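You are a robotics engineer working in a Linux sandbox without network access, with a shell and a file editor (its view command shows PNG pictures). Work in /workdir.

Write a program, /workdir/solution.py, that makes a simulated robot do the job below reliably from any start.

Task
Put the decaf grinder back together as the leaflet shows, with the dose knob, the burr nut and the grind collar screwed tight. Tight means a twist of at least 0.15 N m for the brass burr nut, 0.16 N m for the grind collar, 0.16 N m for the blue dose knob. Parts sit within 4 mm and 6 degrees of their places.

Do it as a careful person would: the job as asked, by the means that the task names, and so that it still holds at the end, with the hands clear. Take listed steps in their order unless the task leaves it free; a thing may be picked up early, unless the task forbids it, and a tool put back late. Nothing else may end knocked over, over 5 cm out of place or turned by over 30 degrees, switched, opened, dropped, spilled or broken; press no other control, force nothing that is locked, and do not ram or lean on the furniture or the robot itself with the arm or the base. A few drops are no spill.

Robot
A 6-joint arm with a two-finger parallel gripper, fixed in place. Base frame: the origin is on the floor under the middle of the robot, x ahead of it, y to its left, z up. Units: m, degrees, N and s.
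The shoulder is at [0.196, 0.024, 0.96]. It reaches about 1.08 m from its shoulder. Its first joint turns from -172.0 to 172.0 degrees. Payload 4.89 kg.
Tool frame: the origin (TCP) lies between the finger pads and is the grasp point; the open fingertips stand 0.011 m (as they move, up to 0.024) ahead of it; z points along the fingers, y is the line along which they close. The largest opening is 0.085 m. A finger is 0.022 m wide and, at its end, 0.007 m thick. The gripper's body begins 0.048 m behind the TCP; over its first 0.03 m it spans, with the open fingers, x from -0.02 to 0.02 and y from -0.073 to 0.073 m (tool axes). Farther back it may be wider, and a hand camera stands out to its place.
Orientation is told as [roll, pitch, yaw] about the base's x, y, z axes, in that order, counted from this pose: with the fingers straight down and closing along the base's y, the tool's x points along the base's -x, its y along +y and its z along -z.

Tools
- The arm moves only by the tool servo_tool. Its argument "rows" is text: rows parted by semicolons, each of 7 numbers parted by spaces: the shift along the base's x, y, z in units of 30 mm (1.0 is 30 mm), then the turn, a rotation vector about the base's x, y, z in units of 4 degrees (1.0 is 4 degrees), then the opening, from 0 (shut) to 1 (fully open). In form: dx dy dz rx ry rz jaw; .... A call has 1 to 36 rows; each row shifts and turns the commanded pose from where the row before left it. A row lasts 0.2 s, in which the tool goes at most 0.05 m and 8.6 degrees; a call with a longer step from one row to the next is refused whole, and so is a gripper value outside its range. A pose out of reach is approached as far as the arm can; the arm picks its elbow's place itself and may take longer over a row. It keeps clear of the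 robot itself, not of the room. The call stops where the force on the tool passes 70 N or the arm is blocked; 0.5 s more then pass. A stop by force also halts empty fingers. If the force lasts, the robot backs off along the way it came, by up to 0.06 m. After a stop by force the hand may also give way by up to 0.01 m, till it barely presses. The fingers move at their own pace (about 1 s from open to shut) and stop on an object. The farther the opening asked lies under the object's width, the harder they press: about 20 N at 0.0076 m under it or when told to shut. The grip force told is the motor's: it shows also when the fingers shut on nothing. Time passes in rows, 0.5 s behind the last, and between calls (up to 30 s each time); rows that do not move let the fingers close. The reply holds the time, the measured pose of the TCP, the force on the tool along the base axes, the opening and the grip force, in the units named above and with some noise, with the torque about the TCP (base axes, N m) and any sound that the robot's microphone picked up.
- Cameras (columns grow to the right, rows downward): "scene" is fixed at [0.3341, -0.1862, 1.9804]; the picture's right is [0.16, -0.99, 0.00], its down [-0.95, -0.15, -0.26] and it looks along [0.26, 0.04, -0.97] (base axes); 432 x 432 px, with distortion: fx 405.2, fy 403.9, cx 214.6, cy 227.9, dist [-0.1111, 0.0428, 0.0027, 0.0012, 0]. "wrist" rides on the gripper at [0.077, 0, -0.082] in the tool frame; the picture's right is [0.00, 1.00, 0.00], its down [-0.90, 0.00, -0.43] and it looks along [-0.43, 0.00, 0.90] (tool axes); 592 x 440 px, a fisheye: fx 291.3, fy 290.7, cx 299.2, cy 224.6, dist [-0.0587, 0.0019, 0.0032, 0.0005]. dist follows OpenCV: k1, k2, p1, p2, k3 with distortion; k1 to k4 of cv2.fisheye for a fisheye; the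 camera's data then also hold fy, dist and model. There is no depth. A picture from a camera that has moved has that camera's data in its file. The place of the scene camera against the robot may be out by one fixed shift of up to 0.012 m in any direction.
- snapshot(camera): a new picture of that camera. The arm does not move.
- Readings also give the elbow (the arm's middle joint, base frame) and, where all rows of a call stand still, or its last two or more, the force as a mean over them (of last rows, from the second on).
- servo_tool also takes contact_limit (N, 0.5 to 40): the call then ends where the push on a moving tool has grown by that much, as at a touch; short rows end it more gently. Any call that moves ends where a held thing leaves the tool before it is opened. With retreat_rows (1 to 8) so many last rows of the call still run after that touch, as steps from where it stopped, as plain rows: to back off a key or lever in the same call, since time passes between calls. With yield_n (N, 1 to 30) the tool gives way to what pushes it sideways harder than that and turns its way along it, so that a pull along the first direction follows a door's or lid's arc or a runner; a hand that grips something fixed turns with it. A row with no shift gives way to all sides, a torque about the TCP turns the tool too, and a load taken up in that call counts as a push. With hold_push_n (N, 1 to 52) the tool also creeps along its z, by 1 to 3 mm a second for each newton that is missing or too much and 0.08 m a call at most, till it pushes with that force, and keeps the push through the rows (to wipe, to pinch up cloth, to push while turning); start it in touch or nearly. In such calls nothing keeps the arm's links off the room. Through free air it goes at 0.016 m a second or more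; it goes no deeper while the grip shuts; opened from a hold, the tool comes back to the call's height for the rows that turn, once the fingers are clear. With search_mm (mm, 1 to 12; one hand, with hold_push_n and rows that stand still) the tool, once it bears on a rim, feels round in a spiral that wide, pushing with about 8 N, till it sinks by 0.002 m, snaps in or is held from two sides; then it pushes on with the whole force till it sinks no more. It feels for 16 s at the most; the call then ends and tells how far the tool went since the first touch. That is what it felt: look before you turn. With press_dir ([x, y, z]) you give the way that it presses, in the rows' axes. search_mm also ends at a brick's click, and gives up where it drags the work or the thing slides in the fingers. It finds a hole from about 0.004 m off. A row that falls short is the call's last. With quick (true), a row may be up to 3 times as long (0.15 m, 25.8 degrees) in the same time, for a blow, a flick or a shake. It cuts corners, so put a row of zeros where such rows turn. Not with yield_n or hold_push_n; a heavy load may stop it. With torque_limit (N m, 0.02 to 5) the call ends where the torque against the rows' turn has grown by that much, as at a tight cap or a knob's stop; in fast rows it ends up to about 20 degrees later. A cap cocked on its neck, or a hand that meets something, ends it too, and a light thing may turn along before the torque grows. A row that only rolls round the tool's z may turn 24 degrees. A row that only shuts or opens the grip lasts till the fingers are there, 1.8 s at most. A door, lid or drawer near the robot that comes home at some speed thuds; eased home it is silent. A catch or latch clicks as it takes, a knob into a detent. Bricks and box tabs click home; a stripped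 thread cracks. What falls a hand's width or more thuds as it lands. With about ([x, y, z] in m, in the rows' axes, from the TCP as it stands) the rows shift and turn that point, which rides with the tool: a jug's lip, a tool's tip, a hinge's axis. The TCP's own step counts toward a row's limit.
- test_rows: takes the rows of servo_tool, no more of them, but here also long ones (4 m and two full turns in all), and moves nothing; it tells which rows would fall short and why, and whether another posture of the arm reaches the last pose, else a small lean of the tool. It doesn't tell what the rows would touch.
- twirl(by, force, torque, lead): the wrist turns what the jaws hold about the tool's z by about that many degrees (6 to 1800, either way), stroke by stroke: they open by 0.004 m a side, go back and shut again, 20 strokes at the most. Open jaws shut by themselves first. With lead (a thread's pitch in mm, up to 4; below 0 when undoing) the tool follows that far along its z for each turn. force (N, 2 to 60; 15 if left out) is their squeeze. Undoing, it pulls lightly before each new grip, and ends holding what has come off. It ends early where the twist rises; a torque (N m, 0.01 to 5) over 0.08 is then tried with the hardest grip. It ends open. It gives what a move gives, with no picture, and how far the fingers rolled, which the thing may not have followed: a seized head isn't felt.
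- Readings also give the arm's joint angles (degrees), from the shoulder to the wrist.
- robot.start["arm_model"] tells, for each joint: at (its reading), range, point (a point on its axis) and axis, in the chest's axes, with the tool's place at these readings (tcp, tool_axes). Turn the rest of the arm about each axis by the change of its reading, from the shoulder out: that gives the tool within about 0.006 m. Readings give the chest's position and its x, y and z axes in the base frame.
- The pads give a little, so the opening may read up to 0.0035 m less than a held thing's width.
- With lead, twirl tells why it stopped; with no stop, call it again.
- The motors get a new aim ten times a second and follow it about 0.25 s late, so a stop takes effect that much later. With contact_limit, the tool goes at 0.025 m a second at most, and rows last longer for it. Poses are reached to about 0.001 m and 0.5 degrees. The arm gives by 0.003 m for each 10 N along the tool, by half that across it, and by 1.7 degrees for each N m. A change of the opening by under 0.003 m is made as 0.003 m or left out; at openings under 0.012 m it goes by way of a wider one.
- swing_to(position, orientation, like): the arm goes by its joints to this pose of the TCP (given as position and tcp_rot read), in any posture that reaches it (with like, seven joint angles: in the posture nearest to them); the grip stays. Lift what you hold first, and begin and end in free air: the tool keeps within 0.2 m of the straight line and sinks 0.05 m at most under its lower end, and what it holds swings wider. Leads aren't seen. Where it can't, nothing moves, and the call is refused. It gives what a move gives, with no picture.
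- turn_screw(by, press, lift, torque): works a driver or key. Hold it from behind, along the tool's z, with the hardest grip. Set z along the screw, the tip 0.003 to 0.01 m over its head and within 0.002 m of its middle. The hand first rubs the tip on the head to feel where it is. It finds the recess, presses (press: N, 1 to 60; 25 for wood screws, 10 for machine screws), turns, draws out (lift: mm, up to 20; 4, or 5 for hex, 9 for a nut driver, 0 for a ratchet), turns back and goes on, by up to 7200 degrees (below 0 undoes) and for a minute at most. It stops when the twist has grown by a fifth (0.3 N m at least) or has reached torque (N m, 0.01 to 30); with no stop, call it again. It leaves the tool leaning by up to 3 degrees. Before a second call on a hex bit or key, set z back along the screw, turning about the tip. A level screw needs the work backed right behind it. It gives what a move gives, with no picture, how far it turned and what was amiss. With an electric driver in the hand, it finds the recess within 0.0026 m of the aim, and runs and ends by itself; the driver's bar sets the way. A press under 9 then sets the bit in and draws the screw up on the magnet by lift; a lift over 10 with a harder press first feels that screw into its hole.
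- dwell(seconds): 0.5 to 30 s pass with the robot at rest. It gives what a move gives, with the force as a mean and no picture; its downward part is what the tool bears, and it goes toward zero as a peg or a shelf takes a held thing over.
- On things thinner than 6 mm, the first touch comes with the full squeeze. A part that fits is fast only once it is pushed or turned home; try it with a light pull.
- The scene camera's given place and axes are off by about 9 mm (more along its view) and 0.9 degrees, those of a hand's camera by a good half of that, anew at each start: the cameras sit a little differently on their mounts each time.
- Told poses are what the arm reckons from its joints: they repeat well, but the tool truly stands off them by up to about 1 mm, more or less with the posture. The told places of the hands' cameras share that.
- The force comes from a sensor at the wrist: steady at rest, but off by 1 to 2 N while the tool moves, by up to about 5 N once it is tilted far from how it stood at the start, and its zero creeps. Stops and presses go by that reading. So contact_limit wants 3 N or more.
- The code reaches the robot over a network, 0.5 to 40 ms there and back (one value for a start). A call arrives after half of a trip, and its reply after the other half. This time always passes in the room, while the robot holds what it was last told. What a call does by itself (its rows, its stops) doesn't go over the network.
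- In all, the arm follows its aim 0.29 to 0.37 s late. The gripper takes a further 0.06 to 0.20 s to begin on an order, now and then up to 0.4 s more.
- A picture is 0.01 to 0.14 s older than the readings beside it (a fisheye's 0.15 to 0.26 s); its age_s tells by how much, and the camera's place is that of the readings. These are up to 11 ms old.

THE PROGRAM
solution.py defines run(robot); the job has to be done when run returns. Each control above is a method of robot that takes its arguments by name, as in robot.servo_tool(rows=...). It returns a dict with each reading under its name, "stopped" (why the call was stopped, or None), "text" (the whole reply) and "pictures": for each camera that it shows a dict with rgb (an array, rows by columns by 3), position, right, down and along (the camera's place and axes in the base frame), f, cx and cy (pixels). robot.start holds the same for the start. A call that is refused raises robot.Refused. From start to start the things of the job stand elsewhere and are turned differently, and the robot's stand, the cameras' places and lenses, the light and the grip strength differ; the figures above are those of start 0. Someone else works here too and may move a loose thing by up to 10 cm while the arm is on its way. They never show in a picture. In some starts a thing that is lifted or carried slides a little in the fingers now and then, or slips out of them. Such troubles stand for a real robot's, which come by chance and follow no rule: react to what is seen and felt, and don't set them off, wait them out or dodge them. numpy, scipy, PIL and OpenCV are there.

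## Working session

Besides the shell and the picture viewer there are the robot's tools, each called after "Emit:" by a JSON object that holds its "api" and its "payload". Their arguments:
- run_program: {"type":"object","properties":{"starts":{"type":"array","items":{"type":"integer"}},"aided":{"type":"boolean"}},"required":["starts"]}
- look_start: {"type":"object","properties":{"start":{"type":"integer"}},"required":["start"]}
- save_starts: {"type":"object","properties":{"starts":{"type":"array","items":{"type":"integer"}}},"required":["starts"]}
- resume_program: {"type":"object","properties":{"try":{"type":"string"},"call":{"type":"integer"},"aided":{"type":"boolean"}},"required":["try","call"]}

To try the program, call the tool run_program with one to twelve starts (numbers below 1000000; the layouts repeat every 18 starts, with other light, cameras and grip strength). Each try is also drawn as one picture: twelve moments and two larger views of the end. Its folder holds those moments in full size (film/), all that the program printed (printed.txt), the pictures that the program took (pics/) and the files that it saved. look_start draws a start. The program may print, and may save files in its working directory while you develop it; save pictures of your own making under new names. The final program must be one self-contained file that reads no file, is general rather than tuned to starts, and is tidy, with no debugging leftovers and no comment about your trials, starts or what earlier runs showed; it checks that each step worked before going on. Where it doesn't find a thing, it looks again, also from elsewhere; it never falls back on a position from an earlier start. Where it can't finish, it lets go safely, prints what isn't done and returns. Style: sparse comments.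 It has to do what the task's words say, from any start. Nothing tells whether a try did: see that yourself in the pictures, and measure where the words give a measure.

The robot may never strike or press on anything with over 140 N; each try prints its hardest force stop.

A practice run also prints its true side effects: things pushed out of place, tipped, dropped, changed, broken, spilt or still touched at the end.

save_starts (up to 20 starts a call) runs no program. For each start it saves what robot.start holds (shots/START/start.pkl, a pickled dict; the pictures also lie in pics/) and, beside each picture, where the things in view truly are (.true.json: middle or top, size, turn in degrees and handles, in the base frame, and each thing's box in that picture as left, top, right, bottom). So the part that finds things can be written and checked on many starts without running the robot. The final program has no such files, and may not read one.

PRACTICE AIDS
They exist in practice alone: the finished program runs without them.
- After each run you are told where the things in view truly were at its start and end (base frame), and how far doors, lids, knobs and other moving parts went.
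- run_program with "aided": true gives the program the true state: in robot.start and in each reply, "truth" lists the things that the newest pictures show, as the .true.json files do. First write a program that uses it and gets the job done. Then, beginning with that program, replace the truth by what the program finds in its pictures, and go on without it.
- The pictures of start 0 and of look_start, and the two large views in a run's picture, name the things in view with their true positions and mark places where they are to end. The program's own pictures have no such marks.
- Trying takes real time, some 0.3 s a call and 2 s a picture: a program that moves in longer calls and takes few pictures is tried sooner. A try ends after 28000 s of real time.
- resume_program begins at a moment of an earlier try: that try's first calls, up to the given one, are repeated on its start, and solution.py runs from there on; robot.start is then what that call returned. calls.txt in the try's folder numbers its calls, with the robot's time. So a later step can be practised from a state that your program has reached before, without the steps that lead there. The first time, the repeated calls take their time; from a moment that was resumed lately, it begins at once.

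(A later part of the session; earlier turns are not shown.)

View /workdir/tmp/o1.png

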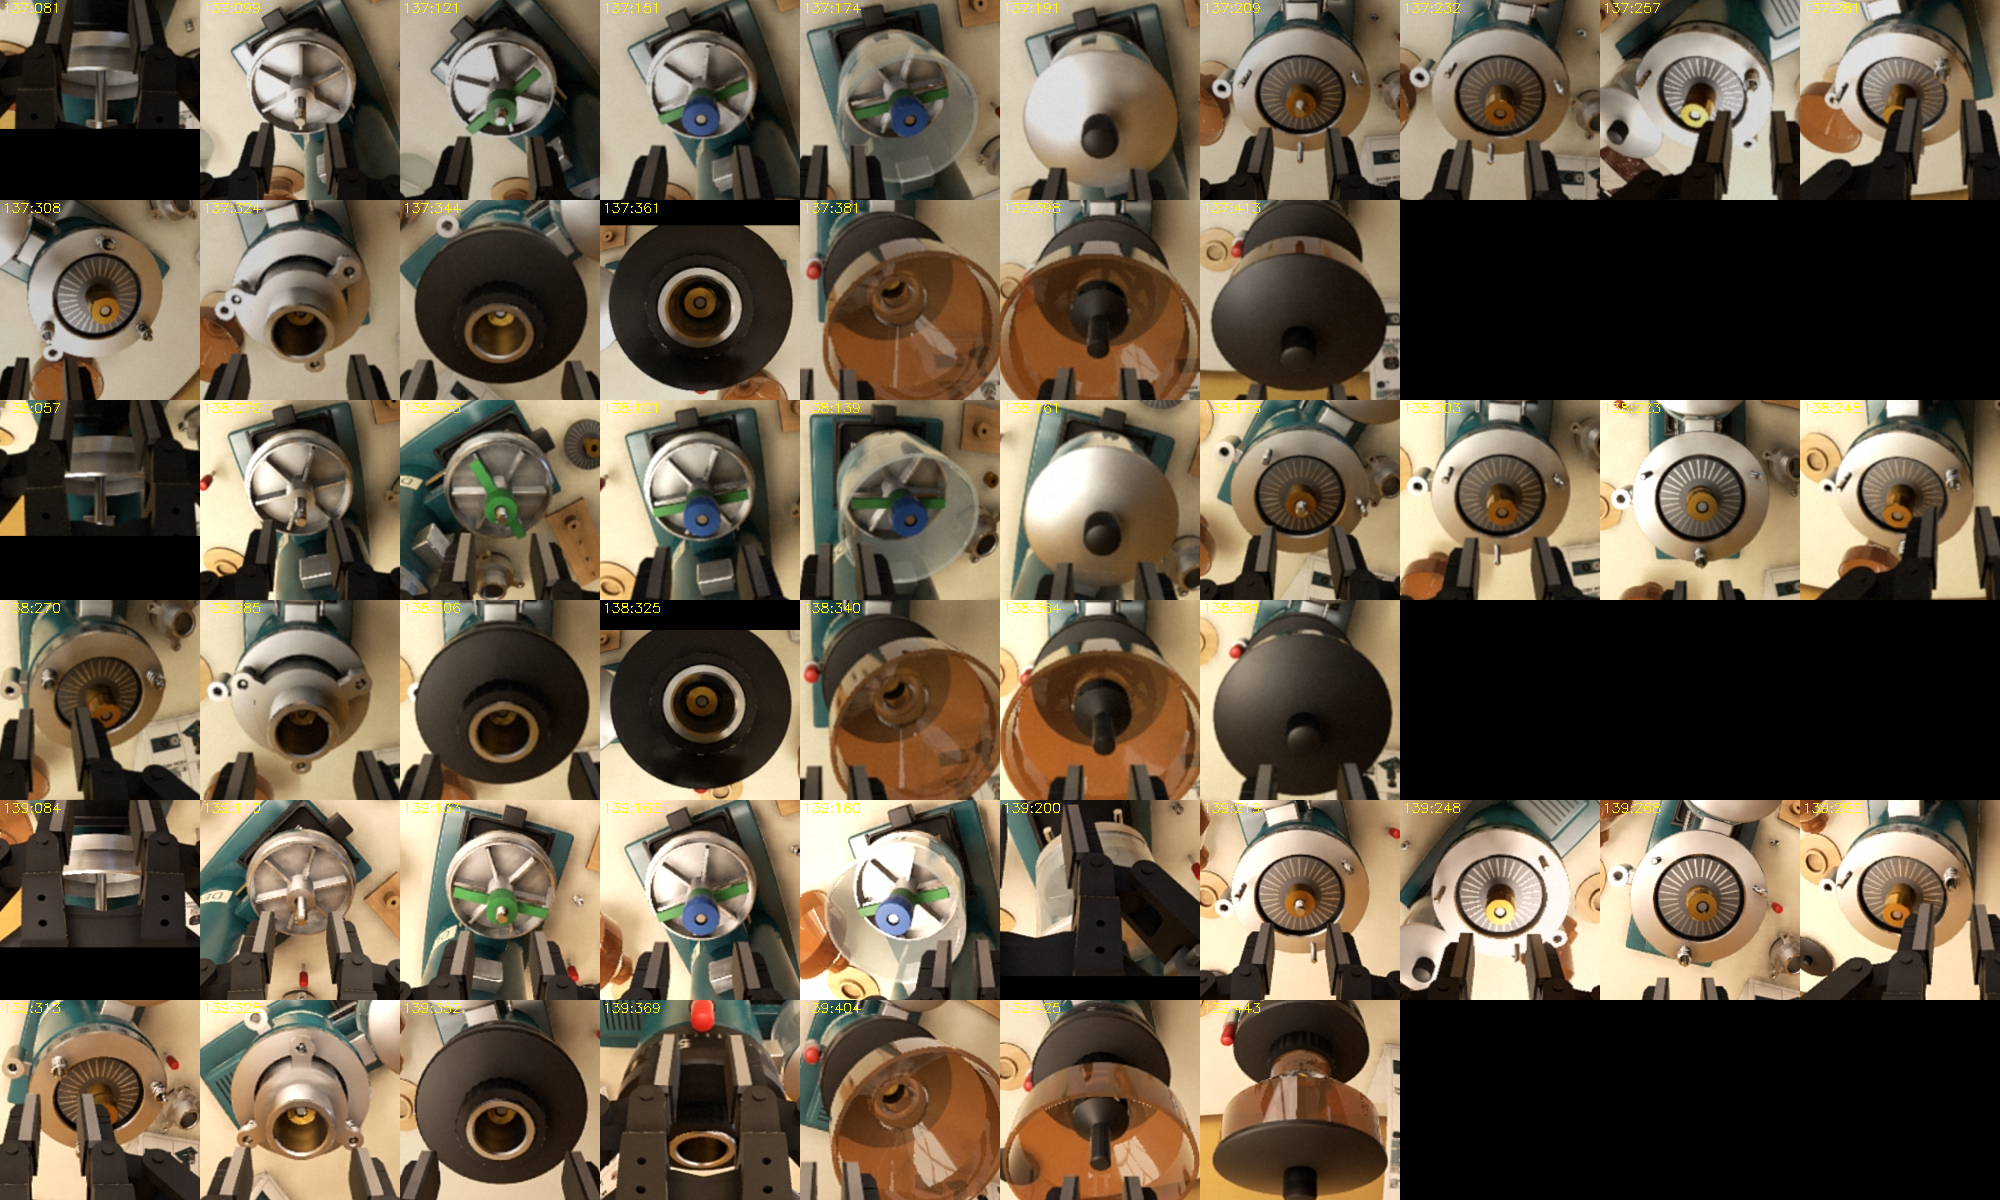

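View /workdir/tmp/o2.png

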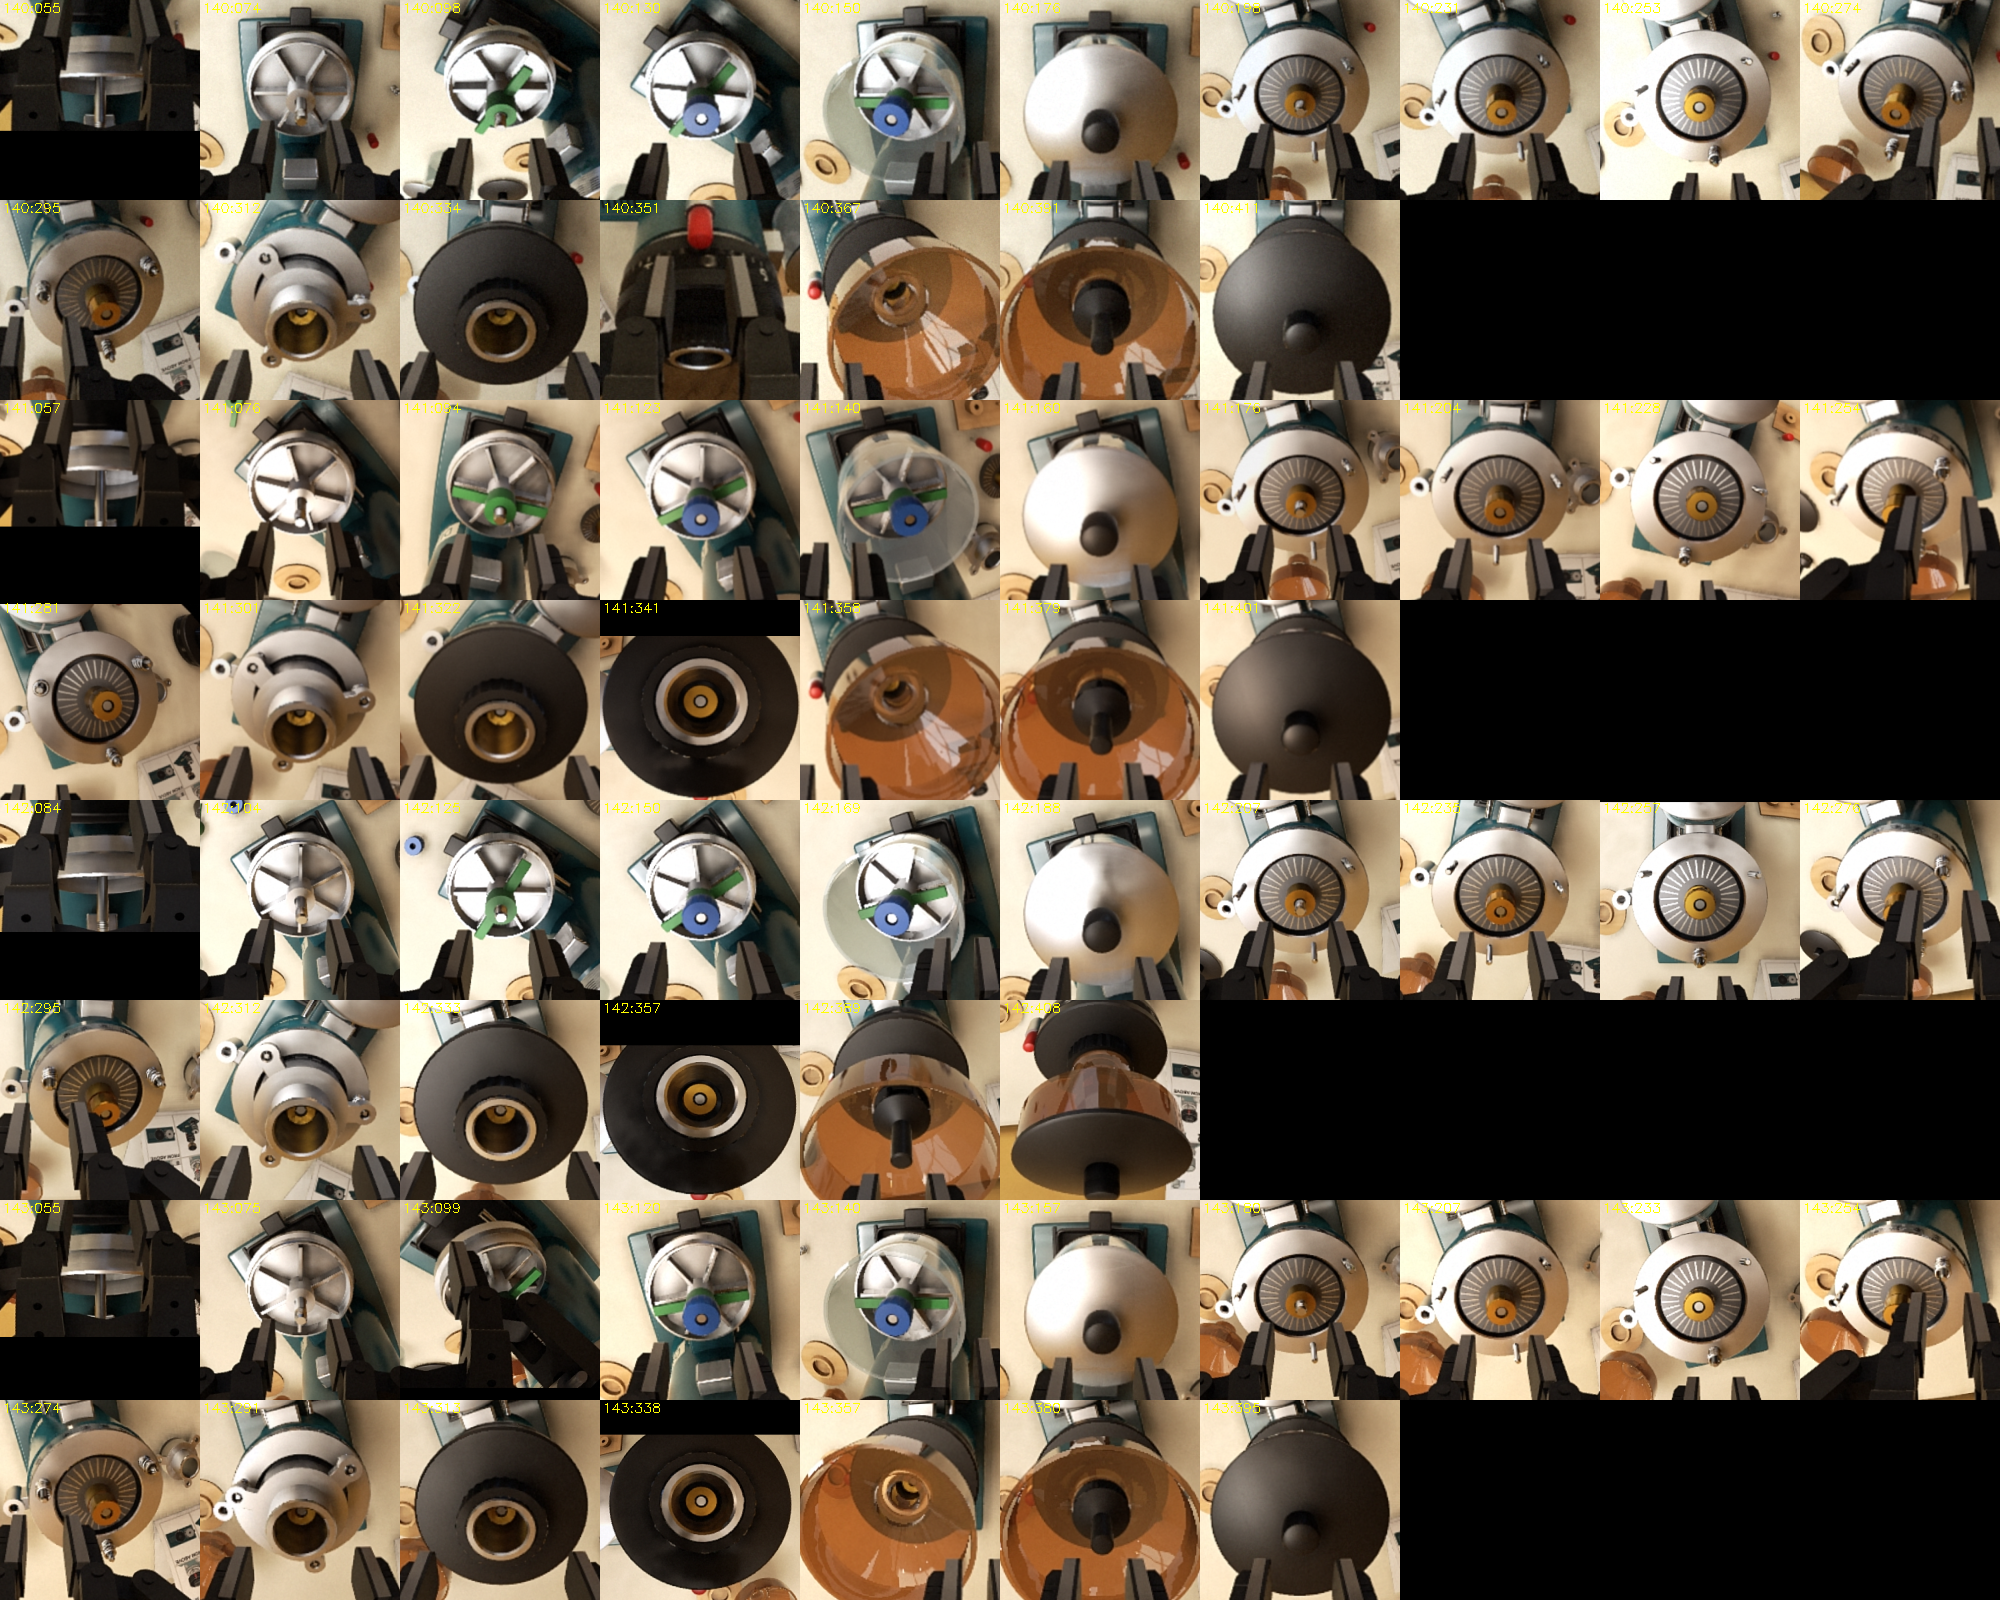

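```bash
cd /workdir && sed -n 130,580p solution.py
```

```text
        side = r - self.outer[0] - t * (self.outer[1] - self.outer[0])
        if self.inner.any():
            side = np.maximum(side, self.inner[0] + t * (self.inner[1] - self.inner[0]) - r)
        return signed_length(side, np.maximum(self.z0 - z, z - self.z1))

    def ring(self, r, z, step):
        a = np.linspace(0, 2 * np.pi, int(np.clip(2 * np.pi * r / step, 12, 72)), endpoint=False)
        out = np.c_[np.cos(a), np.sin(a), 0 * a]
        return self.at + z * UP + r * out, np.cross(UP, out)

    def edges(self, eye, step):
        found = [self.ring(r, z, step) for radii in (self.outer, self.inner)
                 for r, z in zip(radii, (self.z0, self.z1)) if r > 0]
        d = eye - self.at
        r_eye = self.outer[0] + (d[2] - self.z0) / (self.z1 - self.z0) * (self.outer[1] - self.outer[0])
        cosine = r_eye / max(math.hypot(d[0], d[1]), 1e-9)
        if abs(cosine) < 1:
            for side in (-1, 1):
                out = toward(heading(d) + side * math.degrees(math.acos(cosine)))
                found.append(segment(self.at + out * self.outer[0] + self.z0 * UP,
                                     self.at + out * self.outer[1] + self.z1 * UP, step))
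        return found

    def skin(self, step):
        n = max(1, int((self.z1 - self.z0) / step))
        rings = [(self.outer[0] + t * (self.outer[1] - self.outer[0]), self.z0 + t * (self.z1 - self.z0))
                 for t in (np.arange(n) + 0.5) / n]
        for k, z in enumerate((self.z0, self.z1)):
            n = max(1, int((self.outer[k] - self.inner[k]) / step))
            rings += [(self.inner[k] + t * (self.outer[k] - self.inner[k]), z) for t in (np.arange(n) + 0.5) / n]
        return np.vstack([self.ring(r, z, step)[0] for r, z in rings])


class Block(Solid):
    """A box, turned by yaw about the vertical axis; given in mm."""

    def __init__(self, xs, ys, zs, yaw=0.0, tone=None):
        self.span = np.sort(np.array([xs, ys, zs], float), axis=1) * MM
        self.R, self.tone = spin(UP, yaw), tone

    def distance(self, P):
        Q = abs(P @ self.R - self.span.mean(1)) - np.ptp(self.span, axis=1) / 2
        return signed_length(signed_length(Q[..., 0], Q[..., 1]), Q[..., 2])

    def edges(self, eye, step):
        found = []
        for k in range(3):
            for i, j in ((0, 0), (0, 1), (1, 0), (1, 1)):
                ends = np.zeros((2, 3))
                ends[:, k] = self.span[k]
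                ends[:, k - 1], ends[:, k - 2] = self.span[k - 1, i], self.span[k - 2, j]
                found.append(segment(*ends @ self.R.T, step))
        return found

    def skin(self, step):
        counts = np.maximum(1, np.ptp(self.span, axis=1) // step).astype(int)
        inner = [lo + (np.arange(n) + 0.5) / n * (hi - lo) for (lo, hi), n in zip(self.span, counts)]
        faces = [np.stack(np.meshgrid(*inner[:k], self.span[k], *inner[k + 1:]), -1).reshape(-1, 3) for k in range(3)]
        return np.vstack(faces) @ self.R.T


def signed_length(a, b):
    return np.where((a > 0) & (b > 0), np.sqrt(a * a + b * b), np.maximum(a, b))


def segment(a, b, step):
    n = max(1, int(norm(b - a) / step))
    return a + ((np.arange(n) + 0.5) / n)[:, None] * (b - a), np.tile(unit(b - a), (n, 1))


class Shape:
    """A union of rounds and blocks."""

    def __init__(self, *solids, step=2.5, clear=False):
        self.solids, self.step, self.clear = solids, step * MM, clear
        skins = [s.skin(self.step) for s in solids]
        self.skin = np.vstack(skins)
        self.tones = np.concatenate([[s.tone or ''] * len(k) for s, k in zip(solids, skins)])
        self.corners = np.vstack([p for s in solids for p, _ in s.edges(UP, self.step)])
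        self.middle = (self.corners.min(0) + self.corners.max(0)) / 2
        self.radius = np.linalg.norm(self.corners - self.middle, axis=1).max()
        self.height = self.corners[:, 2].max()
        self.seen = {}

    def distance(self, P):
        return functools.reduce(np.minimum, (s.distance(P) for s in self.solids))

    def hides(self, P, eye, margin=-0.1 * MM):
        if self.clear:
            return np.zeros(len(P), bool)
        rays = eye - P
        rays /= np.linalg.norm(rays, axis=1, keepdims=True)
        steps = np.geomspace(0.8 * MM, 2 * self.radius, 36)
        return (self.distance(np.float32(P[:, None] + steps[:, None] * rays[:, None])) < margin).any(1)

    def outline(self, eye):
        """Points and directions of the edges that show from eye."""
        P, T = map(np.vstack, zip(*[e for s in self.solids for e in s.edges(eye, self.step)]))
        shown = ~self.hides(P, eye)
        return P[shown], T[shown]

    def from_above(self, up):
        """Some of the level edges, and some points of each tone, that show from the direction up."""
        key = tuple(np.round(up, 3))
        if key not in self.seen:
            P, T = self.outline(3 * up)
            level = thinned(np.flatnonzero(abs(T @ up) < 0.7), 80)
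            shown = ~self.hides(self.skin, 3 * up)
            self.seen[key] = P[level], T[level], {tone: thinned(self.skin[shown & (self.tones == tone)], 24)
                                                  for tone in sorted(set(self.tones) - {''})}
        return self.seen[key]


@functools.cache
def finger_shape(gap_mm):
    """The gripper's fingers and links in the tool frame."""
    half, tip = gap_mm / 2, tip_reach(gap_mm * MM) / MM
    solids = [Block((-20, 20), (-40, 40), (-100, -62))]
    for s in (-1, 1):
        solids += [Block((-11, 11), (s * half, s * (half + 7)), (tip - 38, tip - 0.7)),
                   Block((-7.5, 7.5), (s * (half + 7), s * (half + 12)), (tip - 43, tip - 9)),
                   Block((-13, 13), (s * half, s * (half + 31)), (tip - 60, tip - 43)),
                   Block((-13, 13), (s * 30, s * 66), (-90, -55)),
                   Block((-19, 19), (s * min(half, 12 + 0.3 * half), s * min(half + 44, 73)), (-85, tip - 60))]
    return Shape(*solids, step=5)


@functools.cache
def hand_balls(gap_mm):
    """Centres and radii of balls that cover the hand with its camera, in the tool frame."""
    fingers = finger_shape(gap_mm)
    points = np.vstack([fingers.corners, fingers.skin[fingers.skin[:, 2] > -20 * MM]])
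    balls = np.array([(85, 0, -93, 25), (60, 0, -105, 25), (-50, 0, -95, 27), (0, 0, -100, 42), (0, 0, -130, 45)]) * MM
    return np.vstack([points, balls[:, :3]]), np.r_[np.zeros(len(points)), balls[:, 3]]


def pad_edges(gap):
    """The edges of the finger pads that the camera sees against the background, in the tool frame."""
    half, tip = gap / MM / 2, tip_reach(gap) / MM
    ends = [((-11, half + 0.3, tip - 34), (-11, half + 0.3, tip - 5)), ((-7, half, tip), (7, half, tip)),
            ((10, half + 1, tip - 1.8), (10, half + 6, tip - 1.8)),
            ((11, half + 6.8, tip - 34), (11, half + 6.8, tip - 3))]
    lines = [segment(*np.array(pair) * (MM, s * MM, MM), 1.5 * MM) for pair in ends for s in (-1, 1)]
    return tuple(map(np.vstack, zip(*lines)))


# The grinder's frame lies on the table under the tower; x points from the doser to the tower.
DOSER = vec(-120, 0) * MM
BOSS = vec(0, -69) * MM
POSTS = [toward(a) * 44 * MM for a in (0, 120, 240)]
GRINDER = Shape(
    Block((-170, 143.5), (-74, 74), (6, 15)),
    Block((55, 128), (-40, 40), (15, 45)),
    Block((-80, -50), (-22, 22), (72, 92)),
    Block((-69.5, -52), (-13.5, 13.5), (128, 150.5)),
    Block((-168, -66), (-50, -46), (15, 19)),
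    Block((-168, -66), (46, 50), (15, 19)),
    *[Block((-150, -45), (s * 27, s * 33), (53.5, 59)) for s in (-1, 1)],
    Round(15, 168, 56),
    Round(168, 171, 53.4),
    Round(171, 187.5, 53.4, bore=35.1),
    Round(171, 207, 3.5),
    Round(146, 172, 9, bore=3.6, at=(0, -69)),
    Round(84.5, 95, 47, at=(-120, 0)),
    Round(95, 108.3, 42.2, bore=40.2, at=(-120, 0)),
    Round(95, 147, 3.7, at=(-120, 0)),
    *[Round(187.5, 210.5, 2, at=p[:2] / MM) for p in POSTS], step=4)
LEAFLET_ROOM = Shape(*[Block((135 + 0.33 * z, 350), (60, 640), (z, z + 46)) for z in range(0, 275, 46)], step=60)
PLATE_ROOM = Shape(Block((-170, 143.5), (-74, 74), (0, 17.5)), step=60)
WALL = Shape(Block((415, 500), (-700, 700), (0, 800)), step=100)
TABLE_TOP = Shape(Block((-290, 410), (-600, 600), (-4, 0)), step=20, clear=True)


def lid_shape(r, tone):
    return Shape(Round(0, 5.3, r - 6), Round(5.3, 8, r, tone=tone), Round(8, 10.5, r, top=10.2, tone=tone),
                 Round(10.5, 28.3, 10.2, tone='dark'), step=2)


SHAPES = {
    'grinder': GRINDER,
    'leaflet': LEAFLET_ROOM,
    'plate': PLATE_ROOM,
    'wall': WALL,
    'pan': Shape(Block((-47.5, 47.5), (-44.5, 44.5), (3, 14.5), tone='dark'), Block((-43, 43), (-40, 40), (0, 3)),
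                 Block((-66, -47.5), (-10.5, 10.5), (3, 26), tone='dark')),
    'star': Shape(Round(0, 26, 10.9, bore=4), *[Block((9, 38), (-1.3, 1.3), (0, 12), a) for a in range(0, 360, 60)],
                  step=1.5),
    'sweeper': Shape(Round(0, 15.4, 10.9, bore=4.1, tone='green'),
                     *[Block((9, 36.2), (-4.3, 4.3), (0, 2.6), a, tone='green') for a in (90, 270)], step=1.5),
    'knob': Shape(Round(0, 12.5, 11.9, bore=4, tone='blue'), step=1),
    'ring': Shape(Round(0, 62, 46.8, bore=44.2), clear=True),
    'doser lid': lid_shape(49, None),
    'burr': Shape(Round(0, 11.6, 31.8), Round(11.6, 25.5, 10.9, bore=4, tone='brass'), step=1.5),
    'nut': Shape(Round(0, 12.5, 9.8, bore=4, tone='brass'), step=1),
    'spring': Shape(Round(0, 16, 5.6, tone='coil'), step=1),
    'carrier': Shape(Round(0, 25, 31.3, bore=14.8), Round(25, 53.7, 20.3, bore=14.8),
                     *[Round(20, 25, 7.7, bore=3.4, at=p[:2] / MM) for p in POSTS],
                     *[Block((30, 39), (-5.4, 5.4), (20, 25), heading(p)) for p in POSTS], step=1.5),
    'collar': Shape(Round(0, 38, 58.7, bore=21.2, tone='dark'), Round(38, 57.8, 26.9, bore=21.2, tone='dark')),
    'pin': Shape(Round(0, 22.5, 2.9), Round(22.5, 44.5, 6.6, tone='red'), step=1),
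    'hopper': Shape(Round(0, 12.5, 12.8, bore=10, tone='amber'), Round(12.5, 33.5, 22.4, bore=10, tone='amber'),
                    Round(33.5, 70.3, 22.4, top=54.7, wall=2.8, tone='amber'),
                    Round(70.3, 99.8, 54.7, wall=2.8, tone='amber')),
    'guard': Shape(Round(0, 18.8, 19.3, tone='dark'), Round(18.8, 29, 19.3, top=5.6, tone='dark'),
                   Round(29, 59.8, 5.6, tone='dark'), step=1.5),
    'hopper lid': lid_shape(56.7, 'dark'),
    'board': Shape(Block((-85, 85), (-30, 30), (0, 8), tone='wood'), Round(8, 22, 10, at=(60, 0), tone='wood'),
                   *[Round(8, 16, 1.7, at=(x, 0)) for x in (-60, -20, 20)], step=3),
    'stand': Shape(Round(0, 5, 45, tone='wood'), Round(5, 13, 19, bore=14, tone='wood'), step=3),
}
PIN_SHANK, PIN_HEAD = Shape(SHAPES['pin'].solids[0], step=1), 33.5 * MM * UP

# The turn, in degrees, after which a thing looks the same again; the other things are round.
PERIODS = {'pan': 360, 'star': 60, 'sweeper': 180, 'carrier': 120, 'board': 360}
REVERSIBLE = ('knob', 'nut', 'ring', 'spring')
# The tilts, about its y, at which a thing can lie when it has fallen over.
TILTS = {'hopper': (60.5,), 'spring': (90,), 'pin': (90,), 'knob': (90,), 'nut': (90,), 'ring': (90,),
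         'sweeper': (90, 180), 'guard': (90, 108.5)}
UPSIDE_DOWN = 135


def told_camera(picture):
    u, _, vt = np.linalg.svd(np.array([picture[k] for k in ('right', 'down', 'along')], float).T)
    return Pose(picture['position'], u @ vt)


class View:
    """A picture of the hand's fisheye camera.

    Its masks mark the pixels that are clear of the hand (free), and those that no known thing covers either (open).
    """

    def __init__(self, picture, tool, gap, mount):
        self.rgb, self.tool, self.gap = picture['rgb'], tool, gap
        self.told = told_camera(picture)
        self.camera = self.told * mount
        self.focal = np.array([picture['f'], picture.get('fy', picture['f'])])
        self.centre = np.array([picture['cx'], picture['cy']])
        self.dist = picture['dist']
        self.soft = cv2.GaussianBlur(develop(self.rgb), (0, 0), 0.8)
        self.white = np.percentile(self.soft, 85, axis=(0, 1)).astype(np.float32)
        self.cache = {}
        rows, cols = self.rgb.shape[:2]
        v, u = np.mgrid[:rows, :cols]
        frame = (np.hypot(u - self.centre[0], v - self.centre[1]) < cols / 2 - 12) & (v > 2) & (v < rows - 3)
        hand = self.paint(finger_shape(round(gap / MM)).solids, tool)
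        self.free = self.open = np.uint8(frame) * (1 - cv2.dilate(hand, np.ones((5, 5), np.uint8)))

    def lens(self, Q):
        x, y, z = Q[..., 0], Q[..., 1], Q[..., 2]
        r = np.hypot(x, y) + 1e-12
        t = np.minimum(np.arctan2(r, z), 1.7)
        k, s = self.dist, t * t
        g = t * (1 + s * (k[0] + s * (k[1] + s * (k[2] + s * k[3])))) / r
        return np.stack([x * g, y * g], -1) * self.focal + self.centre

    def project(self, P):
        return self.lens((P - self.camera.p) @ self.camera.R)

    def shows(self, P):
        return sample(self.open, self.project(P), cv2.INTER_NEAREST) > 0

    def paint(self, solids, pose, mask=None, above=-math.inf):
        """The pixels that some solids cover, as far as they rise above a height."""
        mask = np.zeros(self.rgb.shape[:2], np.uint8) if mask is None else mask
        for solid in solids:
            uv = self.project(np.maximum(pose(solid.hull), (-math.inf, -math.inf, above)))
            cv2.fillConvexPoly(mask, cv2.convexHull(np.round(uv * 8).astype(np.int32)), 1, shift=3)
        return mask

    def draw(self, shape, pose, mask):
        """Marks the pixels along a shape's edges."""
        key = (shape, pose.p.tobytes())
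        if key not in self.cache:
            P, T = shape.outline(pose.inv()(self.camera.p))
            dashes = np.stack([P - T * shape.step, P + T * shape.step], 1)
            self.cache[key] = np.int32(np.round(self.project(pose(dashes))))
        cv2.polylines(mask, self.cache[key], False, 1, 1)

    def find_white(self, table):
        """Takes the colour of the table top, given as points on it, for white."""
        uv = self.project(table[np.argsort(np.linalg.norm(table - self.camera.p, axis=1))[:len(table) // 3]])
        shown = sample(self.free, uv, cv2.INTER_NEAREST) > 0
        if shown.sum() > 20:
            self.white = np.percentile(sample(self.soft, uv[shown]), 75, axis=0).astype(np.float32)

    def tone(self, name):
        """How much each pixel looks like the named material, from 0 to 1."""
        if name not in self.cache:
            c = np.maximum(self.soft / self.white, 0.02)
            bright, red, blue = c.max(2), np.log(c[..., 0] / c[..., 1]), np.log(c[..., 2] / c[..., 1])
            share = {
                'dark': lambda: ramp(bright, 0.8, 0.6),
                'red': lambda: ramp(red + blue, 0.05, 0.17) * ramp(red, 0.08, 0.18),
                'blue': lambda: ramp(blue - red, 0.1, 0.25) * ramp(blue, 0.03, 0.12),
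                'green': lambda: ramp(red, -0.03, -0.1) * ramp(blue, -0.02, -0.09),
                'brass': lambda: ramp(blue, -0.08, -0.2) * ramp(red, -0.08, -0.02) * ramp(bright, 0.4, 0.55),
                'amber': lambda: ramp(red - blue, 0.08, 0.2) * ramp(bright, 0.4, 0.55),
                'wood': lambda: ramp(red - blue, 0.04, 0.1) * ramp(bright, 0.55, 0.7),
                'coil': lambda: ramp(busyness(c), 0.004, 0.024),
            }[name]()
            self.cache[name] = cv2.convertScaleAbs(share, alpha=255)
        return self.cache[name] * np.float32(1 / 255)

    @property
    def grain(self):
        if 'grain' not in self.cache:
            self.cache['grain'] = np.dstack(edge_directions(self.soft))
        return self.cache['grain']

    def trace(self, uv, across, reach):
        """How far along `across` the strongest edge lies from each point, and its strength."""
        s = np.arange(-reach - 0.75, reach + 0.76, 0.25)
        line = uv[:, None] + s[:, None] * across[:, None]
        along = across[:, None, ::-1] * (1, -1)
        profile = sum(sample(self.soft, line + k * along, cv2.INTER_CUBIC) for k in (-1, 0, 1)) / 3
        slope = np.linalg.norm(profile[:, 4:] - profile[:, :-4], axis=2)
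        peak = slope[:, 1:-1] * ((slope[:, 1:-1] >= slope[:, 2:]) & (slope[:, 1:-1] >= slope[:, :-2]))
        s = s[3:-3]
        best = (peak * (1 - 0.5 * (s / (reach + 0.5)) ** 2)).argmax(1)
        return s[best], peak[np.arange(len(uv)), best]


def ramp(value, zero, one):
    return np.clip((value - zero) / (one - zero), 0, 1)


def develop(rgb):
    """The picture with more contrast in its shadows, and where it is nearly burnt out."""
    rgb = np.float32(rgb)
    return np.sqrt(rgb / 255) + 0.08 * ramp(rgb.min(2, keepdims=True), 232, 253)


def gradient_products(image):
    gx, gy = (cv2.Sobel(image, cv2.CV_32F, k, 1 - k, scale=1 / 8) for k in (1, 0))
    return [cv2.transform(a * b, np.full((1, 3), 1 / 3)) for a, b in ((gx, gx), (gy, gy), (gx, gy))]


def edge_directions(image, faint=0.008):
    """Cosine and sine of twice the gradient's angle, fading where the image is flat."""
    xx, yy, xy = gradient_products(image)
    energy = xx + yy + faint ** 2
    return (xx - yy) / energy, 2 * xy / energy


def busyness(image):
    """Large where the image changes in all directions at once, as on a coil; small along plain edges."""
    xx, yy, xy = (cv2.GaussianBlur(k, (0, 0), 1.5) for k in gradient_products(image))
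    return np.sqrt(np.maximum(xx + yy - np.hypot(xx - yy, 2 * xy), 0) / 2)


def doubled(n):
    return np.stack([n[:, 0] ** 2 - n[:, 1] ** 2, 2 * n[:, 0] * n[:, 1]], 1)


def sample(image, uv, how=cv2.INTER_LINEAR):
    shape = uv.shape[:-1]
    flat = uv.reshape(-1, 2).astype(np.float32)
    padded = np.zeros((len(flat) // 1024 + 1, 1024, 2), np.float32)
    padded.reshape(-1, 2)[:len(flat)] = flat
    out = cv2.remap(image, padded, None, how)
    return out.reshape((-1,) + image.shape[2:])[:len(flat)].reshape(shape + image.shape[2:])


def across_edges(project, P, T):
    uv = project(P)
    t = project(P + T * 1e-4) - uv
    t /= np.linalg.norm(t, axis=-1, keepdims=True) + 1e-12
    return uv, t[..., ::-1] * (1, -1)


def fit_edges(targets, x, spread, reaches):
    """Moves model edges onto picture edges.

    Each target is (view, place, outline): place(x) is the model's pose in the camera's frame, and
    outline(eye) gives its edges. spread is how far each unknown may be expected from its first value.
    Returns the unknowns and the share of edge points that were matched.
    """
    x0, spread = np.array(x, float), np.array(spread, float)
    x, share = x0.copy(), 0.0
    for reach in reaches:
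        matches, total = [], 0
        for view, place, outline, masked in targets:
            pose = place(x)
            P, T = outline(pose.inv().p)
            uv, across = across_edges(lambda Q: view.lens(pose(Q)), P, T)
            if masked is not None:
                shown = sample(masked, uv, cv2.INTER_NEAREST) > 0
                P, uv, across = P[shown], uv[shown], across[shown]
            if len(P):
                shift, strength = view.trace(uv, across, reach)
                good = strength > 0.012
                total += len(P)
                matches.append((view, place, P[good], (uv + shift[:, None] * across)[good], across[good],
                                np.minimum(strength[good] / 0.04, 1)))
        if sum(len(m[2]) for m in matches) < 8:
            return x, 0.0

        def misses(y):
            return np.concatenate([((v.lens(place(y)(P)) - hit) * across).sum(1)
                                   for v, place, P, hit, across, _ in matches])

        trust = np.concatenate([m[5] for m in matches])
        r = misses(x)
        J = np.stack([(misses(x + d * 0.01) - r) / 0.01 for d in np.diag(spread)], 1)
        step = np.zeros(len(x))
        for width in np.geomspace(reach / 2, max(reach / 5, 0.4), 5):
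            w = trust / (1 + ((r + J @ step) / width) ** 2)
            step = -np.linalg.solve(J.T @ (J * w[:, None]) + np.eye(len(x)), J.T @ (w * r) + (x - x0) / spread)
        x = x + step * spread
        share = float((abs(r + J @ step) < 0.8).sum() / total)
    return x, share


def find_grinder(view, table):
    """How well the teal base plate's outline shows on the table, and the grinder's rough pose, facing the robot."""
    cell = 5 * MM
    x, y = np.meshgrid(np.arange(0.1, 1.3, cell), np.arange(-1.0, 1.0, cell))
    uv = view.project(np.stack([x, y, 0 * x + table + 15 * MM], -1))
    rgb = sample(view.soft, uv) ** 2
    seen = sample(view.free, uv, cv2.INTER_NEAREST) > 0
    white = np.percentile(rgb[seen], 85, axis=0)
    r, g, b = np.moveaxis(rgb / white, -1, 0)
    teal = (seen & (g > 1.15 * r + 0.01) & (b > 1.3 * r + 0.01) & (b > g) & (r < 0.5)).astype(np.float32)
    teal = np.maximum(teal, np.float32(0.6) * (seen & (r < 0.3) & (g > 0.95 * r)))
    light = (seen & (np.minimum(r, g) > 0.45)).astype(np.float32)
    u, v = np.meshgrid(*[np.arange(-44, 45) * cell] * 2)
    best = (-math.inf, None, None)
    for yaw in range(-90, 90, 3):
        c, s, _ = toward(yaw)
        out = np.maximum(abs(u * c + v * s) - 155 * MM, abs(v * c - u * s) - 72 * MM)
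        rim, around = (out < 0) & (out > -25 * MM), (out > 3 * MM) & (out < 25 * MM)
        score = (cv2.filter2D(teal - 0.5 * light, -1, rim / rim.sum())
                 + cv2.filter2D(0.5 * light - teal, -1, around / around.sum()))
        k = np.unravel_index(score.argmax(), score.shape)
        if score[k] > best[0]:
            best = (score[k], vec(x[k], y[k], table), yaw)
    score, middle, yaw = best
    yaw = heading(middle) + wrap(yaw - heading(middle), 180)
    return score, Pose(middle + toward(yaw) * 15 * MM, spin(UP, yaw))


def calibrate(views, grinder):
    """The grinder's pose and the camera's error on its mount, from views of the grinder and the finger pads."""
    def mount(x):
        return Pose(x[4:7], cv2.Rodrigues(x[7:])[0])

    def pose(x):
        return Pose(grinder.p + x[:3], spin(UP, x[3]) @ grinder.R)

    targets = []
```

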